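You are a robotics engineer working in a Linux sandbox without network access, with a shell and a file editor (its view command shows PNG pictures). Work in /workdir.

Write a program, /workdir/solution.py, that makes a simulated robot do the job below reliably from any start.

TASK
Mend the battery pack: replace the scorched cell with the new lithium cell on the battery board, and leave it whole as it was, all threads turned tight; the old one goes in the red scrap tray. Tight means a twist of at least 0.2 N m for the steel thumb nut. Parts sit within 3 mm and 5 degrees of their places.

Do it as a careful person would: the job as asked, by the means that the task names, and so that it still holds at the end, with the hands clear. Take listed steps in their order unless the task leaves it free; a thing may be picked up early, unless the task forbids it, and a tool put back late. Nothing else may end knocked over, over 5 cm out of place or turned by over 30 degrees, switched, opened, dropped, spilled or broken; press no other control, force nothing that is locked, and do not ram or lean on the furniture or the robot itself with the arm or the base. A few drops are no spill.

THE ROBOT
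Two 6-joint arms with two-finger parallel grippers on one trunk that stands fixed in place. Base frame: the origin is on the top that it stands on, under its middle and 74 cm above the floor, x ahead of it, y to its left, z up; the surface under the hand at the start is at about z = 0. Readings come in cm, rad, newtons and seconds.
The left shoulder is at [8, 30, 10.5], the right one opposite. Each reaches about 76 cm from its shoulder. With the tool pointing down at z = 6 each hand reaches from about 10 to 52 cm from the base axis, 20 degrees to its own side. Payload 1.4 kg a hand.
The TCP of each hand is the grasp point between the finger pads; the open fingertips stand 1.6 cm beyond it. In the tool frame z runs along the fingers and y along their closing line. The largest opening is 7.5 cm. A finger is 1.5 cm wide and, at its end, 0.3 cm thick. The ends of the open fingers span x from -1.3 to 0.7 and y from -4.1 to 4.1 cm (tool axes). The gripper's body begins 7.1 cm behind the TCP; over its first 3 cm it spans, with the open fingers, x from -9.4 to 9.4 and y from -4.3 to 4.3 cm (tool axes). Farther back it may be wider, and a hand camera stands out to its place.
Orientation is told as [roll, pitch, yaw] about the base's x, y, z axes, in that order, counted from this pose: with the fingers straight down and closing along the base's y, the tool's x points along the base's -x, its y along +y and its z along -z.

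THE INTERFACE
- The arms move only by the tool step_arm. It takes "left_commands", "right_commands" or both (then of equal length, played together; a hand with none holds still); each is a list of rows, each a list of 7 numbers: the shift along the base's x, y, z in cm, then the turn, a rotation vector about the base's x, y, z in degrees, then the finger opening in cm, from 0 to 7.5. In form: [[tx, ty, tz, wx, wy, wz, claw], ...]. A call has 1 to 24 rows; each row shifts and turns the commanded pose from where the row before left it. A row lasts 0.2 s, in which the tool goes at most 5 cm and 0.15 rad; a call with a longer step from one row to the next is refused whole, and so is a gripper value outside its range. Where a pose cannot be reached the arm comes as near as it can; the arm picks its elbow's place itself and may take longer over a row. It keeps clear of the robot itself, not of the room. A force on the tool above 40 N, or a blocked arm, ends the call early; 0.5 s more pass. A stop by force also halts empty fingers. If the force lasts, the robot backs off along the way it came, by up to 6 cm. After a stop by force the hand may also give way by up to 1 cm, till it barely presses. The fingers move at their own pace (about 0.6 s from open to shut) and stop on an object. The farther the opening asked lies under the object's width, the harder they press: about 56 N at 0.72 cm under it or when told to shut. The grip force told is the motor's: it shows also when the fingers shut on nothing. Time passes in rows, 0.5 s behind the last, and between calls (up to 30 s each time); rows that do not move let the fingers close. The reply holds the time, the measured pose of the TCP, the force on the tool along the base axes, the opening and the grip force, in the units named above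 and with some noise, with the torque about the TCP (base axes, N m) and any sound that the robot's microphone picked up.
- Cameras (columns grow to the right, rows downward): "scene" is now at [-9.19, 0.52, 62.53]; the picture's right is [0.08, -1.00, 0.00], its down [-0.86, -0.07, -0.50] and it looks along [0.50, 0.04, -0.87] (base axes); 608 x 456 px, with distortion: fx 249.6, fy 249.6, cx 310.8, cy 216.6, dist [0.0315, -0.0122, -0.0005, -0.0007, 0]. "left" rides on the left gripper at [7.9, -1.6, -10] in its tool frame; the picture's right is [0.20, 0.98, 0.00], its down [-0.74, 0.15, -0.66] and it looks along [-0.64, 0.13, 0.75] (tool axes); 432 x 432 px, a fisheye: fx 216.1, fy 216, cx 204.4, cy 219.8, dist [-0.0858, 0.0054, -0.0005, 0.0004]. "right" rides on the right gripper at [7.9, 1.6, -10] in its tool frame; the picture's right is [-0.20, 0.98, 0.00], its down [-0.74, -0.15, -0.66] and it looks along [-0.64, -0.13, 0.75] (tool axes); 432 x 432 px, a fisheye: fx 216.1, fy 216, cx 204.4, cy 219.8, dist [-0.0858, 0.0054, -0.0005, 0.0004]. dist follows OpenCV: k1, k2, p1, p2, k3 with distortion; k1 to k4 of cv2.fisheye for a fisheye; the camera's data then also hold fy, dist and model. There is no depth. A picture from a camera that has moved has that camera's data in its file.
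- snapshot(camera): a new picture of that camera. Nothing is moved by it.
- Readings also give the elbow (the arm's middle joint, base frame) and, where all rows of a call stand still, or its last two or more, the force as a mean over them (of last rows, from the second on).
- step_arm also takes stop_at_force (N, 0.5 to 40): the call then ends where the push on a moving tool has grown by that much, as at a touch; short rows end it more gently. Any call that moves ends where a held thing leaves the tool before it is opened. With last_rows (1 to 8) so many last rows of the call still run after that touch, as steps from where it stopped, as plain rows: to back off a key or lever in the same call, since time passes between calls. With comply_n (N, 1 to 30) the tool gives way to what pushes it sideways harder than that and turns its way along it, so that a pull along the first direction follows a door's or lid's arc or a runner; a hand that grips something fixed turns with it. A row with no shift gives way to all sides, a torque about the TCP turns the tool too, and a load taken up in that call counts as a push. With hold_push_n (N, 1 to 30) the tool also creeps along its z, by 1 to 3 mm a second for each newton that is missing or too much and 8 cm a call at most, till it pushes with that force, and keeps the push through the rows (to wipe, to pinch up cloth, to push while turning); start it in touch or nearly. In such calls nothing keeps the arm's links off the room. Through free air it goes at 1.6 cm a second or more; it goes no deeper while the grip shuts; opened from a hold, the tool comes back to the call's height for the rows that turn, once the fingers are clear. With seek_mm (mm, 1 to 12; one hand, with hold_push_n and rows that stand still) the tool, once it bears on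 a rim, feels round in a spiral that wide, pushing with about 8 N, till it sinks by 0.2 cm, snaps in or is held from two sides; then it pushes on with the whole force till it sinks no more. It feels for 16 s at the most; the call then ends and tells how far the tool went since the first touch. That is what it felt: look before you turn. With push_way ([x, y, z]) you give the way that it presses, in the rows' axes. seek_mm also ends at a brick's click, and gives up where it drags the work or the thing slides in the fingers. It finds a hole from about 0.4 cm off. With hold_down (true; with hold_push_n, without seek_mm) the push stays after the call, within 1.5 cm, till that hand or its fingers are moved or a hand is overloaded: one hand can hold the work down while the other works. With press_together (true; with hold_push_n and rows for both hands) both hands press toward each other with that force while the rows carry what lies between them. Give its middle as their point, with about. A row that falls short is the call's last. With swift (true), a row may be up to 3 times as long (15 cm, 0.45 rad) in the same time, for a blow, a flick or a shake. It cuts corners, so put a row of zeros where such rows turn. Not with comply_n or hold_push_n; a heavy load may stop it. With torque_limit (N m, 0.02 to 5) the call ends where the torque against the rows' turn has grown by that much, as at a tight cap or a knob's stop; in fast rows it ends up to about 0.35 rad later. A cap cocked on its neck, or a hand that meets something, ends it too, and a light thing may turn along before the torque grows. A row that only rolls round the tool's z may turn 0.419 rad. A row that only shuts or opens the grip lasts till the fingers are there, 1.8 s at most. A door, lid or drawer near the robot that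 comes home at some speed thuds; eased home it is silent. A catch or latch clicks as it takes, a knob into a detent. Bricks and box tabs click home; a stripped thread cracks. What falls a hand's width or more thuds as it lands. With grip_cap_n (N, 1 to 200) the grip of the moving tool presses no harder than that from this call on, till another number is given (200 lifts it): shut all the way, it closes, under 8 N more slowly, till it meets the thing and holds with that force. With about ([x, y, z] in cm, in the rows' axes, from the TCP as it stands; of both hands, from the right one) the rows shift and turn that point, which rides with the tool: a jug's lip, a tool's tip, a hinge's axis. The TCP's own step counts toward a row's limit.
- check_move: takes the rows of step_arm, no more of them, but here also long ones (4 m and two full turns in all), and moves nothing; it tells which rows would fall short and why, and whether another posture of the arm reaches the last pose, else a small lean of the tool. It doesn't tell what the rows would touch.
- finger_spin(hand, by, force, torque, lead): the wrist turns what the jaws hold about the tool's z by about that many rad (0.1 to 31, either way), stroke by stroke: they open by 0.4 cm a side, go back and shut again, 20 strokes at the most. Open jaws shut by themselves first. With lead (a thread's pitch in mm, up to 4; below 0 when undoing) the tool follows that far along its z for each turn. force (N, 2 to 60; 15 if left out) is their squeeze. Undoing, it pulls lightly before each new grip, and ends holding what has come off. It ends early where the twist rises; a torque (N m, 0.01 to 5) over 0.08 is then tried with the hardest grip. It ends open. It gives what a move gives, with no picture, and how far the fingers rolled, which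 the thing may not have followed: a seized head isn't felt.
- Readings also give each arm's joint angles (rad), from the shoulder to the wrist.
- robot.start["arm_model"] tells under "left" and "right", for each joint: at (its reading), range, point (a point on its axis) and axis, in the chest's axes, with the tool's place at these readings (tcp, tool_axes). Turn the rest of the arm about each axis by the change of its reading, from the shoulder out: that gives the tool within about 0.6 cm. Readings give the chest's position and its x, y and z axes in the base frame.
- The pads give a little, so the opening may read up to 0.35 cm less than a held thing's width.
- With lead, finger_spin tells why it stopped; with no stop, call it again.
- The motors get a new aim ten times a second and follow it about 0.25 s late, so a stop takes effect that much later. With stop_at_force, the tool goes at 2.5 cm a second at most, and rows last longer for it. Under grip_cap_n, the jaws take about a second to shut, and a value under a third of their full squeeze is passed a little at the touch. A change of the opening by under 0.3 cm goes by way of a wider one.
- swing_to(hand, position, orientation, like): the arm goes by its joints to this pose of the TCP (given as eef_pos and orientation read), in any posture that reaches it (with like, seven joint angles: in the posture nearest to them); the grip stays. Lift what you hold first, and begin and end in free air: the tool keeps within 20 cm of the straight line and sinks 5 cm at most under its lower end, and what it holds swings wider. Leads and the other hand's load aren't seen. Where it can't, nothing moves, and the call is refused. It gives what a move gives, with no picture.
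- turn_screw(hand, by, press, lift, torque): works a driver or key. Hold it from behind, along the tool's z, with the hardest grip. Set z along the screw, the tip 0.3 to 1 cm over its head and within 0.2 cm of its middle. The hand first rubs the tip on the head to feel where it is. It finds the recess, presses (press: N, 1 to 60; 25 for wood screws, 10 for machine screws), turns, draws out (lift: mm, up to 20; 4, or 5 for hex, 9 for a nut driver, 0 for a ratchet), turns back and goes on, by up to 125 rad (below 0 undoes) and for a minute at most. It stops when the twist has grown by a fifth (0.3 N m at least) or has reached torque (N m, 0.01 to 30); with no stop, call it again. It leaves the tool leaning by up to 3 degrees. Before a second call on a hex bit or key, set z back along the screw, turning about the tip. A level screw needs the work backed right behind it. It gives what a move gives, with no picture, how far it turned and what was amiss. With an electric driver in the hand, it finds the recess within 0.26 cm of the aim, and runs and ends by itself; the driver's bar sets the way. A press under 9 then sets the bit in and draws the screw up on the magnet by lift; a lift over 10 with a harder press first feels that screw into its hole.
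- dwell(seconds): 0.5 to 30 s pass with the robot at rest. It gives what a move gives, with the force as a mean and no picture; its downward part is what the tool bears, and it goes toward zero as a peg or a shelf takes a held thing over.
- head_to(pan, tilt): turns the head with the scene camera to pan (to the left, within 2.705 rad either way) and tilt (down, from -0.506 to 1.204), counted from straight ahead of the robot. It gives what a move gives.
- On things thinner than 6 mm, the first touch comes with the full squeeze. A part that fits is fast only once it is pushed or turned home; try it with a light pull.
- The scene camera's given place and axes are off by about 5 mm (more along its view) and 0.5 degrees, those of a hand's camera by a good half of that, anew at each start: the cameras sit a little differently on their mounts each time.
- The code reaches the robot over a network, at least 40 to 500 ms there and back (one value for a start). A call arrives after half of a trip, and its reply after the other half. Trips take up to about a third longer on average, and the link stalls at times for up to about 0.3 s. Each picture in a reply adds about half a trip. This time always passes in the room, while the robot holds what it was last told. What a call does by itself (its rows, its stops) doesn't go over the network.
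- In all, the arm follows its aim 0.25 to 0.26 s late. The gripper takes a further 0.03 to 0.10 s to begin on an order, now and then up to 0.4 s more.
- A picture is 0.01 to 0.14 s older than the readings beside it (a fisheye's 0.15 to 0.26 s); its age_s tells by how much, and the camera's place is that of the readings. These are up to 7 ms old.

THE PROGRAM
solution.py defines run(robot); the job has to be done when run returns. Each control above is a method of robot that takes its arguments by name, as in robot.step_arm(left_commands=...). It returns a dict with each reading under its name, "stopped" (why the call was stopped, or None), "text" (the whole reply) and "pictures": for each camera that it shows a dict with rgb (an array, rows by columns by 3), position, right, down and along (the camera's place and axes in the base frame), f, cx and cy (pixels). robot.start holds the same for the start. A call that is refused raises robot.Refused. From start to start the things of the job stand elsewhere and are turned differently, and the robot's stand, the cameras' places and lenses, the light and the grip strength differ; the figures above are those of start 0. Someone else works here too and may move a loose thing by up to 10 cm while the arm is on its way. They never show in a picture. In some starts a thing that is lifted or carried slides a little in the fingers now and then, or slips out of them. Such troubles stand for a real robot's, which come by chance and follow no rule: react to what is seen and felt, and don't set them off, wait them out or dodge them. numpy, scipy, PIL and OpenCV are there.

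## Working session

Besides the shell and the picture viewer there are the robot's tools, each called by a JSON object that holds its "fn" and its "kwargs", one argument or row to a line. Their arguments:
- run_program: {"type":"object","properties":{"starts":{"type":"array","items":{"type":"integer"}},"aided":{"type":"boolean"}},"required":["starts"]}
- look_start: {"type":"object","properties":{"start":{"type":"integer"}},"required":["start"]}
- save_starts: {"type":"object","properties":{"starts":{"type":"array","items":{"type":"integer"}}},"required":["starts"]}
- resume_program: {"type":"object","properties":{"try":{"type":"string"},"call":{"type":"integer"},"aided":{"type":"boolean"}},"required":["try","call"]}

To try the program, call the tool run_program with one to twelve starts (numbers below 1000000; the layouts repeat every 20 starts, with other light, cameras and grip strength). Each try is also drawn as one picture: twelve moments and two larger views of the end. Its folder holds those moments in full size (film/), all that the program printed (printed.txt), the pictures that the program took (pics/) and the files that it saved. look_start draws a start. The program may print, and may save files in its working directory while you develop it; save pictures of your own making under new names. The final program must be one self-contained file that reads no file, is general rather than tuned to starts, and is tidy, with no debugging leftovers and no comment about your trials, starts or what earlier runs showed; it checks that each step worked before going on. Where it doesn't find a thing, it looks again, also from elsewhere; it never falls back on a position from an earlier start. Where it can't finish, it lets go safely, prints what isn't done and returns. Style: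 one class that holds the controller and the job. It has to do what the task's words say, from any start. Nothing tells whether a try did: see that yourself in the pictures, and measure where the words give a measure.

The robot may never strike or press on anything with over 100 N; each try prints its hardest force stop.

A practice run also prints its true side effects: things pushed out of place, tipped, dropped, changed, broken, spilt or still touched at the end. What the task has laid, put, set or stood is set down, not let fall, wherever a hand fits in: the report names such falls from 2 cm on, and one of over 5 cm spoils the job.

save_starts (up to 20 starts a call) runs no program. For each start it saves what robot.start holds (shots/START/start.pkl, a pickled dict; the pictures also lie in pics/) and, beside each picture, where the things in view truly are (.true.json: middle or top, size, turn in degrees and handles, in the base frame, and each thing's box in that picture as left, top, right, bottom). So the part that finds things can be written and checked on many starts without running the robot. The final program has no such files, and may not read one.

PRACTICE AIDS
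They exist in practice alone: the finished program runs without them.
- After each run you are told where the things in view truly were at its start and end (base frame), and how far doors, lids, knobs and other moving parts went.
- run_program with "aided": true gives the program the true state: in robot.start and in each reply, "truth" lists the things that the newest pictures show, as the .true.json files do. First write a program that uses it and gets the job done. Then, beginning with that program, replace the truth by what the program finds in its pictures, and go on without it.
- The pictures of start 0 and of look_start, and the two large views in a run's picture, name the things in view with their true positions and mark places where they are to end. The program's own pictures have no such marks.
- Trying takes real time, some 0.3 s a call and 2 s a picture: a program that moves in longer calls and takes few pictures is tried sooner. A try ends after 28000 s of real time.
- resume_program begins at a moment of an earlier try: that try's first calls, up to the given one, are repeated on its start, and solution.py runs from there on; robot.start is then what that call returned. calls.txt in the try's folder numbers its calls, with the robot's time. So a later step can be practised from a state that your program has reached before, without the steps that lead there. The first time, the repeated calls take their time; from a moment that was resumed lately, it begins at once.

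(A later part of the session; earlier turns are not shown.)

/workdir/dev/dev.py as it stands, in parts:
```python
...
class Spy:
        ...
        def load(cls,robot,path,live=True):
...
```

```bash
cd /workdir; cat > dev/t21.py <<'E'
import pickle,numpy as np,sys
np.set_printoptions(suppress=True,linewidth=200,precision=0)
for s in range(20,32):
    m=pickle.load(open('/workdir/runs/024_start%d/moves.pkl'%s,'rb'))
    for h in ('left','right'):
        mm=[x for x in m if x['hand']==h]
        if len(mm)<40: continue
        # lag per joint by direction of last motion
        up=[[] for _ in range(6)]; dn=[[] for _ in range(6)]
        for x in mm:
            A=x['aims']
            if x['caller']!='follow' or len(A)<5 or abs(A[-1]-A[-2]).max()>0 or abs(x['F']).max()>5: continue
            d=A[-1]-A[max(0,len(A)-7)]; lag=A[-1]-x['q']
            for j in range(6):
                if d[j]>.03: up[j].append(lag[j])
                if d[j]<-.03: dn[j].append(lag[j])
        f=lambda L:np.array([1000*np.median(v) if len(v)>1 else np.nan for v in L])
        print(s,h[0],'play',(f(up)-f(dn))/2,'sag',(f(up)+f(dn))/2,'learned',1000*mm[-1]['play'],1000*mm[-1]['sag'])
E
python3 dev/t21.py; python3 - <<'E'
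import pickle,numpy as np
np.set_printoptions(suppress=True,linewidth=200,precision=0)
for s,a,b in ((24,266,278),(25,239,249)):
    for x in pickle.load(open('/workdir/runs/024_start%d/moves.pkl'%s,'rb')):
        if a<=x['n']<=b: print(x['n'],x['caller'],len(x['aims']),'want',1000*(x['aims'][-1]-x['q0']),'lag',1000*(x['aims'][-1]-x['q']),'sag',1000*x['sag'],'F',x['F'])
E
```

```text
20 l play [ 5. 14. 13. 12. 12. 11.] sag [ 0.  2. -6.  0. -1.  1.] learned [ 6. 14. 17. 12. 12. 13.] [ 2. -0. -2. -3.  0.  0.]
20 r play [ 6. 15. 14. 10. 11. 11.] sag [ 5. -4.  6. -7.  3.  3.] learned [ 9. 11. 15.  9. 20. 22.] [  3. -12.   6.  -7.  13.  40.]
21 l play [ 2. 19. 15. 10. 10. 12.] sag [-2. -3.  2. -5. -1. -0.] learned [ 6. 14. 17. 11. 10. 11.] [ 2. -1.  4. -6. -0. -1.]
21 r play [ 3. 12. 19. 13. 11. 17.] sag [  0.   2. -14.   4.  -2.  -7.] learned [ 9. 12. 19. 15. 10. 15.] [  3.  -0. -18.  24.  -3.  -3.]
22 l play [ 7. 15. 13. 13. 11.  8.] sag [  3.  -1.   7. -10.   0.  -0.] learned [ 8. 13. 13. 13. 12.  8.] [  3.  -0.   7. -10.  -0.   0.]
22 r play [ 5. 18. 18. 12. 12. 11.] sag [  0.  -3. -18.  12.   1.   3.] learned [ 6. 19. 16. 11. 12. 12.] [ -0.  -5. -14.  14.   0.   0.]
23 r play [ 3. 13. 16. 13. 12.  1.] sag [-7.  0. -8.  8. -5.  9.] learned [ 7. 13.  5. 11.  7. 11.] [ -7.   4. -13.  20.   7.  16.]
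24 l play [ 5. 18. 20. 12. 10. 10.] sag [ 0.  2. -8.  7. -1.  1.] learned [ 4. 20. 18. 15.  8. 11.] [  1.   1. -12.   8.  -1.   2.]
24 r play [ 8. 14. 17.  8.  8.  8.] sag [ -0.   2. -16.   5.  -2.   3.] learned [ 8. 15. 15.  9.  9.  8.] [ -0.   4. -17.  16.  -2.   3.]
25 l play [ 4. nan 14. 10. nan 11.] sag [-1. nan  1. -4. nan -3.] learned [ 4. 17. 15. 10. 10.  9.] [ 0. -6.  4. -8.  0. -1.]
25 r play [ 3. 16. 16. 14. 11. 14.] sag [-1.  1. -9.  2.  3. -0.] learned [ 7. 18. 19. 15. 10. 16.] [-3. -5. -2. -4.  6. 29.]
26 l play [11. 13. 15. 13.  9.  6.] sag [ 4. -7. 15.  1. -5.  4.] learned [ 7. 11. 16. 15. 12.  9.] [ 8. -8. 19.  1. -1. 15.]
26 r play [ 3. 19. 17. 12. 11. 12.] sag [ 1. -5. -6. -4.  1.  0.] learned [ 6. 19. 18. 16. 14. 15.] [-1. -4. -1. -6. -0. 23.]
27 l play [ 1. 17. 16. 14.  8. 10.] sag [-4.  3.  2. -9. -3. -2.] learned [ 4. 16. 14. 14.  9. 11.] [ -4.   3.   2. -10.  -2.  -2.]
27 r play [ 8. 11. 20. 13. 11. 14.] sag [ -1. -10. -21.  20.   0.  -1.] learned [ 8.  7. 21. 15.  9. 14.] [ -2. -11. -25.  25.  -2.  -3.]
28 r play [ 7. 16. 16. 12. 12. 11.] sag [-2.  4. -2. -8. -1. -1.] learned [ 7. 15. 22. 17. 11. 22.] [ 2. -5.  2. -1.  2. 19.]
29 l play [ 6. 15. 16. 11. 10. 11.] sag [-2. -3.  5. -8. -3. -1.] learned [ 8. 18. 18.  6. 15. 22.] [ -4.  -6.   4. -11.  -1. -21.]
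29 r play [ 5. 16. 17. 11. 13. 17.] sag [-3. -0. -9.  3. -1. -3.] learned [ 9. 18. 17. 10. 14. 15.] [ 0. -2. -5. -4.  2. 15.]
30 l play [ 5. 16. 15. 13. 11. 11.] sag [ 1. -0. -4. -2.  0. -2.] learned [ 5. 17. 16. 16. 10. 10.] [ 1. -0. -4. -3.  0. -2.]
30 r play [ 8. 13. 17. 13.  8. 10.] sag [-6.  0. -1. -0.  0. -4.] learned [ 8. 13. 18. 17.  8.  9.] [ -6.  -3.  14. -11.  -1.  -7.]
31 r play [ 8. 14. 12. 13. 15. 13.] sag [ -5.  -3.  18. -18.  -1.  -4.] learned [ 6. 18. 18. 10. 13. 10.] [ -2.  -5.   5. -13.   1.  34.]
267 follow 2 want [  1.  21. -95.  93.  -0.   4.] lag [  3.   8. -24.  38.  -2.   4.] sag [ 1. -4. -2.  7. -0.  3.] F [-3.  2. -1.]
268 follow 5 want [ 13. -45.  80. -60.  -2.  18.] lag [  9. -37.  15.  -2.   1.  12.] sag [ 1. -4. -2.  7. -0.  3.] F [ 2. -1.  1.]
270 follow 2 want [  1.  21. -95.  94.   0.   3.] lag [  3.   9. -27.  40.  -2.   5.] sag [ 1. -4. -2.  9. -0.  3.] F [-2.  2. -1.]
271 follow 5 want [ 10. -50.  84. -56.  -2.   6.] lag [  8. -32.  10.  -1.  -0.   6.] sag [ 1. -4. -2.  9. -0.  3.] F [ 2. -1.  1.]
273 follow 2 want [  1.  21. -95.  94.   0.   3.] lag [  3.  10. -25.  38.  -2.   4.] sag [ 1. -4. -3.  9. -0.  3.] F [-2.  1. -1.]
274 follow 5 want [ 10. -42.  76. -55.  -2.   6.] lag [  8. -35.  11.   1.  -0.   3.] sag [ 1. -4. -3.  9. -0.  3.] F [ 2. -1.  1.]
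276 follow 2 want [  1.  22. -95.  94.   0.   3.] lag [  3.   8. -27.  41.  -2.   4.] sag [ 1. -4. -3. 10. -0.  3.] F [-2.  2. -2.]
277 follow 5 want [  2. -49.  78. -52.  -2.   5.] lag [  3. -38.  15.  -1.  -0.   5.] sag [ 1. -4. -3. 10. -0.  3.] F [ 2. -1.  0.]
240 follow 2 want [   1.   33. -105.  108.   -2.   -2.] lag [ -3.  31. -56.  47.  -2.  -4.] sag [  1.   5. -12.  16.  -1.  -1.] F [-2. -1. -2.]
241 follow 5 want [-10.  35. -23. -21.  -2. -19.] lag [ -7.  33. -20.   7.  -2. -14.] sag [  1.   5. -12.  16.  -1.  -1.] F [-1. -0.  0.]
243 follow 2 want [ -0.  27. -97.  98.  -2.  -2.] lag [ -2.  27. -74.  59.  -1.  -1.] sag [  1.   5. -12.  16.  -1.  -1.] F [-2. -1. -1.]
244 follow 5 want [ -9.  31.  19. -34.  -1.  -4.] lag [ -6.  31. -26.  12.  -1.  -4.] sag [  1.   5. -12.  16.  -1.  -1.] F [ 0. -0.  1.]
246 trim 2 want [  1.   5. -12.  -0.  -1.  -1.] lag [ -2.   6. -23.  10.  -1.  -2.] sag [  1.   5. -12.  19.  -1.  -1.] F [1. 1. 1.]
247 trim 2 want [  1. -17. -12.   0.  -1.  -1.] lag [  1. -11. -22.  11.  -2.  -2.] sag [  1.   5. -12.  19.  -1.  -1.] F [1. 2. 1.]
248 trim 2 want [  1. -19. -12.   3.  -1.  -1.] lag [ -1.  -8. -23.   9.  -2.  -2.] sag [  1.   5. -12.  19.  -1.  -1.] F [2. 3. 0.]
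249 rest 2 want [  1.   5. -12.  19.  -1.  -1.] lag [ -0.   5. -29.  41.  -1.  -4.] sag [  1.   5. -12.  19.  -1.  -1.] F [2. 1. 1.]
```

```bash
cd /workdir; wc -l dev/sol.py; sed -n 1,420p dev/sol.py
```

```text
1318 dev/sol.py
from types import SimpleNamespace as Record

import cv2
import numpy as np
from numpy.linalg import inv, norm
from scipy.spatial.transform import Rotation
from scipy.special import expit

# Lengths are in cm. The board frame has its origin on the desk under the middle of the pack,
# x away from the robot and y along the row of cells. A pose is a 4 x 4 matrix.
MAT_TOP = 1.0
MAT = ((-12, -36, 0), (18, 36, MAT_TOP))
PLATE = ((-4.2, -9.5, 1), (4.2, 9.5, 1.55))
BASE = ((-1.56, -8, 1.6), (1.56, 8, 2.15))
SOCKETS = ((-1.5, -5.1, 2.2), (1.5, 5.1, 3.4))
PLUG = ((-3.35, -6.77, 1.55), (-1.85, -5.23, 2.4))
STAND = ((-2.63, -26.62, 1), (.63, -17.38, 2.6))
RESTS = (((6.5, -16, 1), (11.5, -15, 2)), ((6.5, -25, 1), (11.5, -24, 2)))
POST_Y, POST_TOP, STUD_TOP = 6.8, 8.7, 10.5
SLOT_Y, SLOT_FLOOR, SLOT_RIM = (3.6, 1.2, -1.2, -3.6), 2.2, 3.4
POSTS = [((-.5, y - .5, 2.4), (.5, y + .5, POST_TOP)) for y in (POST_Y, -POST_Y)]
STUDS = [((-.3, y - .3, POST_TOP), (.3, y + .3, STUD_TOP)) for y in (POST_Y, -POST_Y)]
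BAR_TOP, THREAD_TURNS, THREAD_PITCH = 9.7, 6, .1
STRIPS = [((-.41, a, .5), (.41, b, .56)) for a, b in ((-5.65, -2.98), (-1.81, 1.81), (2.98, 5.65))]    # on the bar
NUB, BAND = .15, 1.85    # a cell's plus button, and where its red band begins
TRAY_FLOOR = 1.4
CLEAR = 12.5    # what moves across the board stays above this height

# Outline of one finger in the tool frame, with y counted from its pad.
FINGER_TIP = 1.65
FINGER_OUTER = ((.58, .385, 1.29), (.66, .755, -1.18), (.71, 1.627, -3.41))
FINGER_INNER = ((-1.2, .1, 1.29), (-2.13, .1, .09), (-3.09, .1, -1.41), (-4.41, .1, -3.41))
TOOL_DOWN = np.diag([-1., 1., -1.])
JOINTS = [0, 1, 3, 4, 5, 6]
TIP = np.array([-.2, 0, FINGER_TIP])
PLAY = np.array([.007, .014, .013, .009, .010, .011])    # joint lag from friction, rad
LEVER = np.array([33., 30., 33., 19., 17., 8.])          # tool travel for a joint's rad
STIFFNESS = np.array([80., 80., 80., 10., 10., 10.])     # N m for a joint's rad
SPIN_LEAN = np.radians(9.3)                              # at this lean the wrist stands over the fingertips
STROKE, NUT_CLAW = 3.4, 4.4
ALL_YAWS = np.arange(-np.pi, np.pi, np.pi / 12)
ACROSS = np.array([-np.pi / 2, np.pi / 2])               # yaws at which the fingers close across the row of cells
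AROUND = [(0, 0), (0, 0), (0, 1), (0, -1), (1, 0), (-1, 0), (0, 2), (0, -2), (1, 1), (-1, -1), (1, -1), (-1, 1)]
TWIST = .38                                              # N m at the wrist for a tight nut, friction included

# Colour classes that lie on the inner side of an edge.
ANY, BLUE, NOT_BLUE, ORANGE, YELLOW, DARK, RED, GREEN, WRAP, NOT_WRAP = range(10)

# Kinds of things: half sizes, colour class, roundness about z, and the leans and depth of the fingers on it.
# A cell's z points to its plus end.
NUT = Record(half=np.array([1.3, 1.3, .7]), colour=ANY, round=True, leans=(SPIN_LEAN,), depth=.95)
CELL = Record(half=np.array([.9, .9, 3.25]), colour=WRAP, round=True, leans=(.4, .25, .1), depth=1.7)
BAR = Record(half=np.array([1.3, 8.2, .5]), colour=ANY, round=False, leans=(.25, .1), depth=.65)
TRAY = Record(half=np.array([4.5, 6., 1.4]), colour=RED, round=False)


def pose(R=None, p=(0, 0, 0)):
    T = np.eye(4)
    if R is not None:
        T[:3, :3] = R[:3, :3]
    T[:3, 3] = p
    return T


def shift(x=0., y=0., z=0.):
    return pose(p=(x, y, z))


def turn(v):
    return cv2.Rodrigues(np.array(v, float))[0]


def rotvec(R):
    return Rotation.from_matrix(R[:3, :3]).as_rotvec()


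def apply(T, points):
    return np.asarray(points, float) @ T[:3, :3].T + T[:3, 3]


def unit(v):
    return v / (norm(v, axis=-1, keepdims=True) + 1e-12)


def gap(A, B):
    """The shift and the turn that lead from pose B to pose A."""
    return np.r_[A[:3, 3] - B[:3, 3], rotvec(A[:3, :3] @ B[:3, :3].T)]


def moved(T, step):
    return pose(turn(step[3:]) @ T[:3, :3], T[:3, 3] + step[:3])


def nudge(x, pivot=(0, 0, 0)):
    """A small shift x[:3] and a turn x[3:6] about the pivot."""
    R = turn(x[3:6])
    return pose(R, np.add(x[:3], pivot) - R @ pivot)


def spin(yaw):
    return pose(turn([0, 0, yaw]))


def lattice(*axes):
    return np.stack(np.meshgrid(*axes, indexing='ij'), -1).reshape(-1, len(axes)).astype(float)


def tool_pose(p, yaw=0., lean=0.):
    """Fingers down at p, turned by yaw and leant about their closing line."""
    return pose(turn([0, 0, yaw]) @ turn([0, -lean, 0]) @ TOOL_DOWN, p)


def camera_pose(pic):
    u, _, vt = np.linalg.svd(np.array([pic['right'], pic['down'], pic['along']]).T)
    return pose(u @ vt, pic['position'])


def project(pic, points):
    x, y, z = np.moveaxis(points, -1, 0)
    k = pic['dist']
    if pic['model'] == 'fisheye':
        r = np.hypot(x, y) + 1e-12
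        angle = np.minimum(np.arctan2(r, z), 1.8)
        scale = angle * np.polyval([*k[3::-1], 1], angle ** 2) / r
        u, v = x * scale, y * scale
    else:
        a, b = x / np.maximum(z, 1e-3), y / np.maximum(z, 1e-3)
        r2 = np.minimum(a * a + b * b, 3)
        scale = 1 + r2 * (k[0] + r2 * (k[1] + r2 * k[4]))
        u = a * scale + 2 * k[2] * a * b + k[3] * (r2 + 2 * a * a)
        v = b * scale + 2 * k[3] * a * b + k[2] * (r2 + 2 * b * b)
    return np.stack([pic['f'] * u + pic['cx'], pic['fy'] * v + pic['cy']], -1)


def sample(image, pixels):
    flat = np.clip(pixels, -9, 9999).reshape(-1, 2).astype(np.float32)
    grid = np.pad(flat, ((0, 256 - len(flat) % 256), (0, 0))).reshape(-1, 256, 2)
    values = cv2.remap(image, grid, None, cv2.INTER_LINEAR).reshape(-1, *image.shape[2:])
    return values[:len(flat)].reshape(pixels.shape[:-1] + image.shape[2:])


# An outline is an array with one row for each point: place, tangent, outward way, colour class.
def line(a, b, outward, colour, step):
    a, b = np.asarray(a, float), np.asarray(b, float)
    n = max(1, int(norm(b - a) / step))
    points = a + (np.arange(n)[:, None] + .5) / n * (b - a)
    return np.hstack([points, np.tile([*unit(b - a), *outward, colour], (n, 1))])


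def arc(radius, z, colour, n, middle=0., span=2 * np.pi, y=0.):
    angle = middle + span * ((np.arange(n) + .5) / n - .5)
    c, s, zero = np.cos(angle), np.sin(angle), np.zeros(n)
    return np.stack([radius * c, y + radius * s, zero + z, -s, c, zero, c, s, zero, zero + colour], 1)


def box_outline(box, eye, colour, step):
    """The silhouette of a box from eye or, with no eye, the rim of its top."""
    low, high = np.array(box, float)
    rows = []
    for i, j, k in ((0, 1, 2), (1, 0, 2), (2, 0, 1)):
        for sj, sk in ((-1, -1), (-1, 1), (1, -1), (1, 1)):
            outward = np.zeros(3)
            outward[j], outward[k] = sj, sk
            a = np.where(outward > 0, high, low)
            b = a.copy()
            a[i], b[i] = low[i] + .15, high[i] - .15
            if eye is None:
                wanted, outward[2] = i != 2 and sk > 0, 0
            else:
                wanted = (sj * (eye[j] - a[j]) > 0) != (sk * (eye[k] - a[k]) > 0)
            if wanted and b[i] > a[i]:
                rows.append(line(a, b, outward, colour, step))
    return np.vstack(rows)


def cylinder_outline(radius, half, eye, colour):
    """The silhouette of a cylinder about z from eye."""
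    facing = np.arctan2(eye[1], eye[0])
    side = np.arccos(min(1, radius / (norm(eye[:2]) + 1e-9)))
    rows = []
    for z in (half, -half):
        if eye[2] / z > 1:
            rows.append(arc(radius, z, colour, 16, facing + np.pi, 2 * (np.pi - side) - .2))
        elif side > .2:
            rows.append(arc(radius, z, colour, 14, facing, 2 * side - .3))
            rows[-1][:, 8] = np.sign(z)
    for angle in (facing - side, facing + side) if side > .2 else ():
        way = np.array([np.cos(angle), np.sin(angle), 0])
        rows.append(line(radius * way - [0, 0, half - .1], radius * way + [0, 0, half - .1], way, colour, .25))
    return np.vstack(rows)


def outline_of(thing, eye):
    """The edges that a thing shows to eye, both in its own frame."""
    kind, colour, facing = thing.kind, thing.colour, np.arctan2(eye[1], eye[0])
    radius, _, half = kind.half
    if kind is CELL:
        rows = [carried(shift(z=-NUB / 2), cylinder_outline(radius, half - NUB / 2, eye + [0, 0, NUB / 2], colour))]
        if thing.seat is None and norm(eye[:2]) > 3:
            rows.append(arc(radius, BAND, ANY, 12, facing, 2.2))
            rows[-1][:, 6:9] = 0, 0, 1
    elif kind is NUT:
        rows, face = [cylinder_outline(radius, half, eye, colour)], np.copysign(half, eye[2])
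        if abs(eye[2]) > 2:
            rows += [arc(.3, face, ANY, 12), arc(radius, face, ANY, 10, facing, 2.)]
    else:
        rows = [box_outline((-kind.half, kind.half), eye, colour, .3)]
        if kind is TRAY:    # it narrows toward its foot
            rows[0][:, :2] *= 1 - .035 * (half - rows[0][:, 2:3])
        elif eye[2] > 2:
            rows += [box_outline(strip, None, ORANGE, .2) for strip in STRIPS]
            rows += [arc(.4, half, ANY, 12, y=y) for y in (POST_Y, -POST_Y) if thing.seat is None]
    return np.vstack(rows)


def marks_of(kind):
    """Groups of points on and around a thing, each with the colour class that it should show."""
    x, y, z = kind.half
    if kind is CELL:
        ring = arc(2.1, 0, ANY, 8)[:, :3]
        return [(lattice([0], [0], [-3.1, -2.4, -1.7, -1]), GREEN), (arc(.6, 2.6, ANY, 6)[:, :3], RED),
                (np.vstack([ring - [0, 0, 2], ring + [0, 0, 2]]), NOT_WRAP)]
    if kind is NUT:
        return [(arc(.7, z, ANY, 8)[:, :3], NOT_BLUE), (arc(2.4, 0, ANY, 12)[:, :3], BLUE)]
    around = box_outline((-kind.half - [1, 1, 0], kind.half + [1, 1, -z]), None, ANY, 2.5)[:, :3]
    if kind is BAR:
        return [(lattice([-.85, .85], np.linspace(-7.6, 7.6, 7), [z]), DARK), (around, BLUE)]
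    return [(box_outline((.9 * -kind.half, .9 * kind.half), None, ANY, 2.5)[:, :3], RED), (around, NOT_WRAP)]


def carried(T, outline):
    return np.hstack([apply(T, outline[:, :3]), outline[:, 3:6] @ T[:3, :3].T, outline[:, 6:9] @ T[:3, :3].T,
                      outline[:, 9:]])


def hidden(points, eye, box):
    """Which points lie in the box, or behind it as seen from eye."""
    way, ends = eye - points + 1e-9, []
    for margin in (.12, -.04):
        a, b = (np.array(box[0]) - margin - points) / way, (np.array(box[1]) + margin - points) / way
        ends += [np.minimum(a, b).max(-1), np.maximum(a, b).min(-1)]
    near, far, inner_near, inner_far = ends
    return (near < 1) & ((near < far) & (near > 0) | (inner_near < inner_far) & (inner_far > 0))


def hull(width):
    """Points on the gripper in the tool frame."""
    fingers = [lattice(np.linspace(back, .7, 3), [-width / 2 - thick, -width / 2, width / 2, width / 2 + thick], [z])
               for z, back, thick in ((FINGER_TIP, -1, .35), (0, -2.2, .6), (-1.5, -3.1, .9), (-3.4, -4.4, 1.7),
                                      (-5.4, -5.5, 2.7))]
    return np.vstack([*fingers, lattice(np.linspace(-9.4, 10.4, 11), np.linspace(-4.3, 4.3, 5), [-7.1])])


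def corners(kind, step=99.):
    return lattice(*[np.linspace(-h, h, 2 + int(2 * h / step)) for h in kind.half])


def height(kind, T):
    """Half the height of a thing at pose T."""
    if kind.round:
        return np.hypot(*T[2, :2]) * kind.half[0] + abs(T[2, 2]) * kind.half[2]
    return abs(T[2, :3]) @ kind.half


def yaw_of(T):
    """The turn of a pose's y axis about the upright."""
    return np.arctan2(-T[0, 1], T[1, 1])


def lean_of(T):
    return np.arctan2(-T[2, 0], -T[2, 2])


def wrapped(angle):
    return (angle + np.pi) % (2 * np.pi) - np.pi


class PackMender:
    """Sees, moves and mends. A step that does not work out raises RuntimeError."""

    def __init__(self, robot):
        self.robot = robot
        self.board = None
        self.hands = [self.make_hand(name, side) for name, side in (('left', 1), ('right', -1))]
        self.pack = self.pack_place = np.eye(4)
        self.things = []
        self.bar = self.add('contact bar', BAR, shift(z=BAR_TOP - BAR.half[2]))
        self.nuts = [self.add(f'{side} nut', NUT, shift(0, y, BAR_TOP + NUT.half[2]))
                     for side, y in (('right', -POST_Y), ('left', POST_Y))]
        self.cells = [self.add('cell', CELL, shift(0, y, SLOT_FLOOR + CELL.half[2])) for y in SLOT_Y]
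        self.new, self.tray = self.add('new cell', CELL), self.add('scrap tray', TRAY)
        self.old = None
        self.take(robot.start)

    def add(self, name, kind, seat=None):
        """A thing has a pose T on the board (None while unknown) and, while it sits on the pack, a seat there."""
        thing = Record(name=name, kind=kind, colour=kind.colour, seat=seat, place=seat, T=seat, turns=0.)
        self.things.append(thing)
        return thing

    # ---------------------------------------------------------------- pictures

    def make_view(self, pic, T):
        """Colour maps of a picture, balanced on the mat. T leads from the board to the camera."""
        rgb = pic['rgb'].astype(np.float32)
        log = np.log(cv2.GaussianBlur(rgb, (0, 0), .8) + 6)
        free = np.zeros(rgb.shape[:2], np.float32)
        free[3:-3, 3:-3] = 1
        if pic['model'] == 'fisheye':
            rows, columns = np.indices(free.shape)
            free *= np.hypot(columns - pic['cx'], rows - pic['cy']) < .97 * pic['f']
        grid = project(pic, apply(T, [(x, y, MAT_TOP) for x in range(-10, 17, 2) for y in range(-34, 35, 2)]))
        tones = sample(log, grid)[sample(free, grid) > .9]
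        if len(tones) < 10:
            tones = log[free > 0]
        tones = tones[tones[:, 1] >= np.percentile(tones[:, 1], 30)]
        blueness = tones[:, 2] - tones[:, 0]
        mat = np.median(tones[blueness >= np.median(blueness)], 0)
        r, g, b = np.moveaxis(log - mat, 2, 0)
        blue = expit((.17 - np.hypot(b - r, 1.5 * (b - g))) / .03) * expit((g + .75) / .1)
        red = expit((r - g - .48) / .06) * expit((b - g + .32) / .04)
        green = expit((g - r - .2) / .06) * expit((g - b - .13) / .03)
        maps = {BLUE: blue, NOT_BLUE: 1 - blue, RED: red, GREEN: green,
                WRAP: np.maximum(red, green), NOT_WRAP: 1 - np.maximum(red, green),
                ORANGE: expit((r - b - .85) / .08) * expit((r - g - .48) / .05),
                YELLOW: expit((g - b - .55) / .08) * expit((.45 - r + g) / .05),
                DARK: expit((-g - .4) / .1)}
        balanced = cv2.GaussianBlur(rgb, (0, 0), .6) * (100 / np.exp(mat))
        return Record(pic=pic, T=T, rgb=balanced, maps=maps, free=free, lens=free, log=log - mat)

    def find_edges(self, view, outline, reach, free):
        """For each point of an outline (camera frame) the nearest fitting edge, within reach pixels."""
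        points = outline[:, :3]
        at = project(view.pic, points)
        along = unit(project(view.pic, points + .02 * outline[:, 3:6]) - at)
        outward = project(view.pic, points + .02 * outline[:, 6:9]) - at
        across = along[:, ::-1] * [1, -1]
        across *= np.sign((outward * across).sum(1))[:, None]
        steps = np.arange(-reach - 2, reach + 2.1, .5)
        scan = at[:, None] + steps[:, None] * across[:, None]
        colour = sum(sample(view.rgb, scan + d * along[:, None]) for d in (-1, 0, 1)) / 3
        slope = norm(colour[:, 5:-3] - colour[:, 3:-5], axis=2)
        fitting = np.ones_like(slope)
        for kind in set(outline[:, 9].astype(int)) - {ANY}:
            member = sample(view.maps[kind], scan[outline[:, 9] == kind])
            fitting[outline[:, 9] == kind] = member[:, :-8] - member[:, 8:]
        peak = np.zeros(slope.shape, bool)
        peak[:, 1:-1] = (slope[:, 1:-1] >= slope[:, :-2]) & (slope[:, 1:-1] > slope[:, 2:])
        score = fitting * np.sqrt(slope) / (1 + (steps[4:-4] / reach) ** 2 / 2)
        score *= peak & (fitting > .3) & (slope > 3)
        i, j = np.arange(len(points)), np.clip(score.argmax(1), 1, score.shape[1] - 2)
        a, b, c = slope[i, j - 1], slope[i, j], slope[i, j + 1]
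        offset = steps[4:-4][j] + np.clip(.25 * (a - c) / (a - 2 * b + c - 1e-6), -.25, .25)
        seen = sample(free, at) > .9
        return at + offset[:, None] * across, across, seen & (score.max(1) > 0), seen

    def align(self, view, place, outlines, spread, reaches, free=None):
        """Fits unknowns x, each within about its spread, so that outlines lie on the picture's edges.

        place(x) gives a pose (body to camera) for each body, outlines one function of the eye for each."""
        spread = np.array(spread, float)
        loose, x = np.flatnonzero(spread), np.zeros(len(spread))

        def miss(x):
            points = np.vstack([apply(T, part[:, :3]) for T, part in zip(place(x), parts)])
            return ((project(view.pic, points[found]) - hit[found]) * across[found]).sum(1)

        for reach in reaches:
            parts = [outline(inv(T)[:3, 3]) for T, outline in zip(place(x), outlines)]
            rows = np.vstack([carried(T, part) for T, part in zip(place(x), parts)])
            hit, across, found, seen = self.find_edges(view, rows, reach, view.free if free is None else free)
            for scale in (reach / 2, reach / 3, reach / 5, reach / 5):
                e = miss(x)
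                J = np.stack([(miss(x + 1e-4 * np.eye(len(x))[k]) - e) / 1e-4 for k in loose], 1)
                weight = 1 / (1 + (e / scale) ** 2) / (2 * scale) ** 2
                H = J.T @ (J * weight[:, None]) + np.diag(spread[loose] ** -2)
                x[loose] -= np.linalg.solve(H, J.T @ (weight * e) + x[loose] / spread[loose] ** 2)
        e, doubt, good = miss(x), np.zeros(len(x)), found.copy()
        doubt[loose], good[found] = np.sqrt(np.diag(inv(H))), abs(e) < .8
        cuts = np.cumsum([len(part) for part in parts])[:-1]
        return Record(T=place(x)[0], poses=place(x), x=x, doubt=doubt, good=good.sum(),
                      share=good.sum() / max(1, seen.sum()),
                      each=[(g.sum(), s.sum()) for g, s in zip(np.split(good, cuts), np.split(seen, cuts))])

    def solids(self, *but):
        """The pose and the box of everything known on the mat."""
        solids = [(np.eye(4), box) for box in (STAND, *RESTS)]
        solids += [(self.pack, box) for box in (PLATE, SOCKETS, PLUG, *POSTS, *STUDS)]
        return solids + [(thing.T, (-thing.kind.half, thing.kind.half)) for thing in self.things
                         if thing.T is not None and all(thing is not other for other in but)]

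    def in_sight(self, points, eye, *but):
        """Which points no known thing hides from eye."""
        keep = np.ones(points.shape[:-1], bool)
        for frame, box in self.solids(*but):
            keep &= ~hidden(apply(inv(frame), points), apply(inv(frame), eye), box)
        return keep

    def unhidden(self, T, rows, eye, *but):
        return rows[self.in_sight(apply(T, rows[:, :3]), apply(T, eye), *but)]

    def thing_outline(self, thing, T, eye):
        return self.unhidden(T, outline_of(thing, eye), eye, thing)

    def board_outline(self, eye):
        rows = [box_outline(MAT, None, BLUE, 1.)] + [box_outline(box, eye, NOT_BLUE, .5) for box in (STAND, *RESTS)]
        return self.unhidden(np.eye(4), np.vstack(rows), eye)

    def pack_outline(self, eye):
        base = box_outline(BASE, eye, ORANGE, .35)
        base = base[(abs(base[:, 1]) > 5.3) | (base[:, 2] < BASE[0][2] + .01)]
        rows = np.vstack([box_outline(PLATE, None, NOT_BLUE, .4), base, box_outline(PLUG, eye, YELLOW, .3)])
        seated = [carried(thing.seat, self.thing_outline(thing, thing.T, apply(inv(thing.seat), eye)))
                  for thing in self.things if thing.seat is not None]
        return np.vstack([self.unhidden(self.pack, rows, eye), *seated])

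    def locate(self, view, guess, spread, reaches, pivot):
        """Fits the camera's pose over the board and the pack's place on it."""
        def place(x):
            T = guess @ nudge(x, pivot)
```

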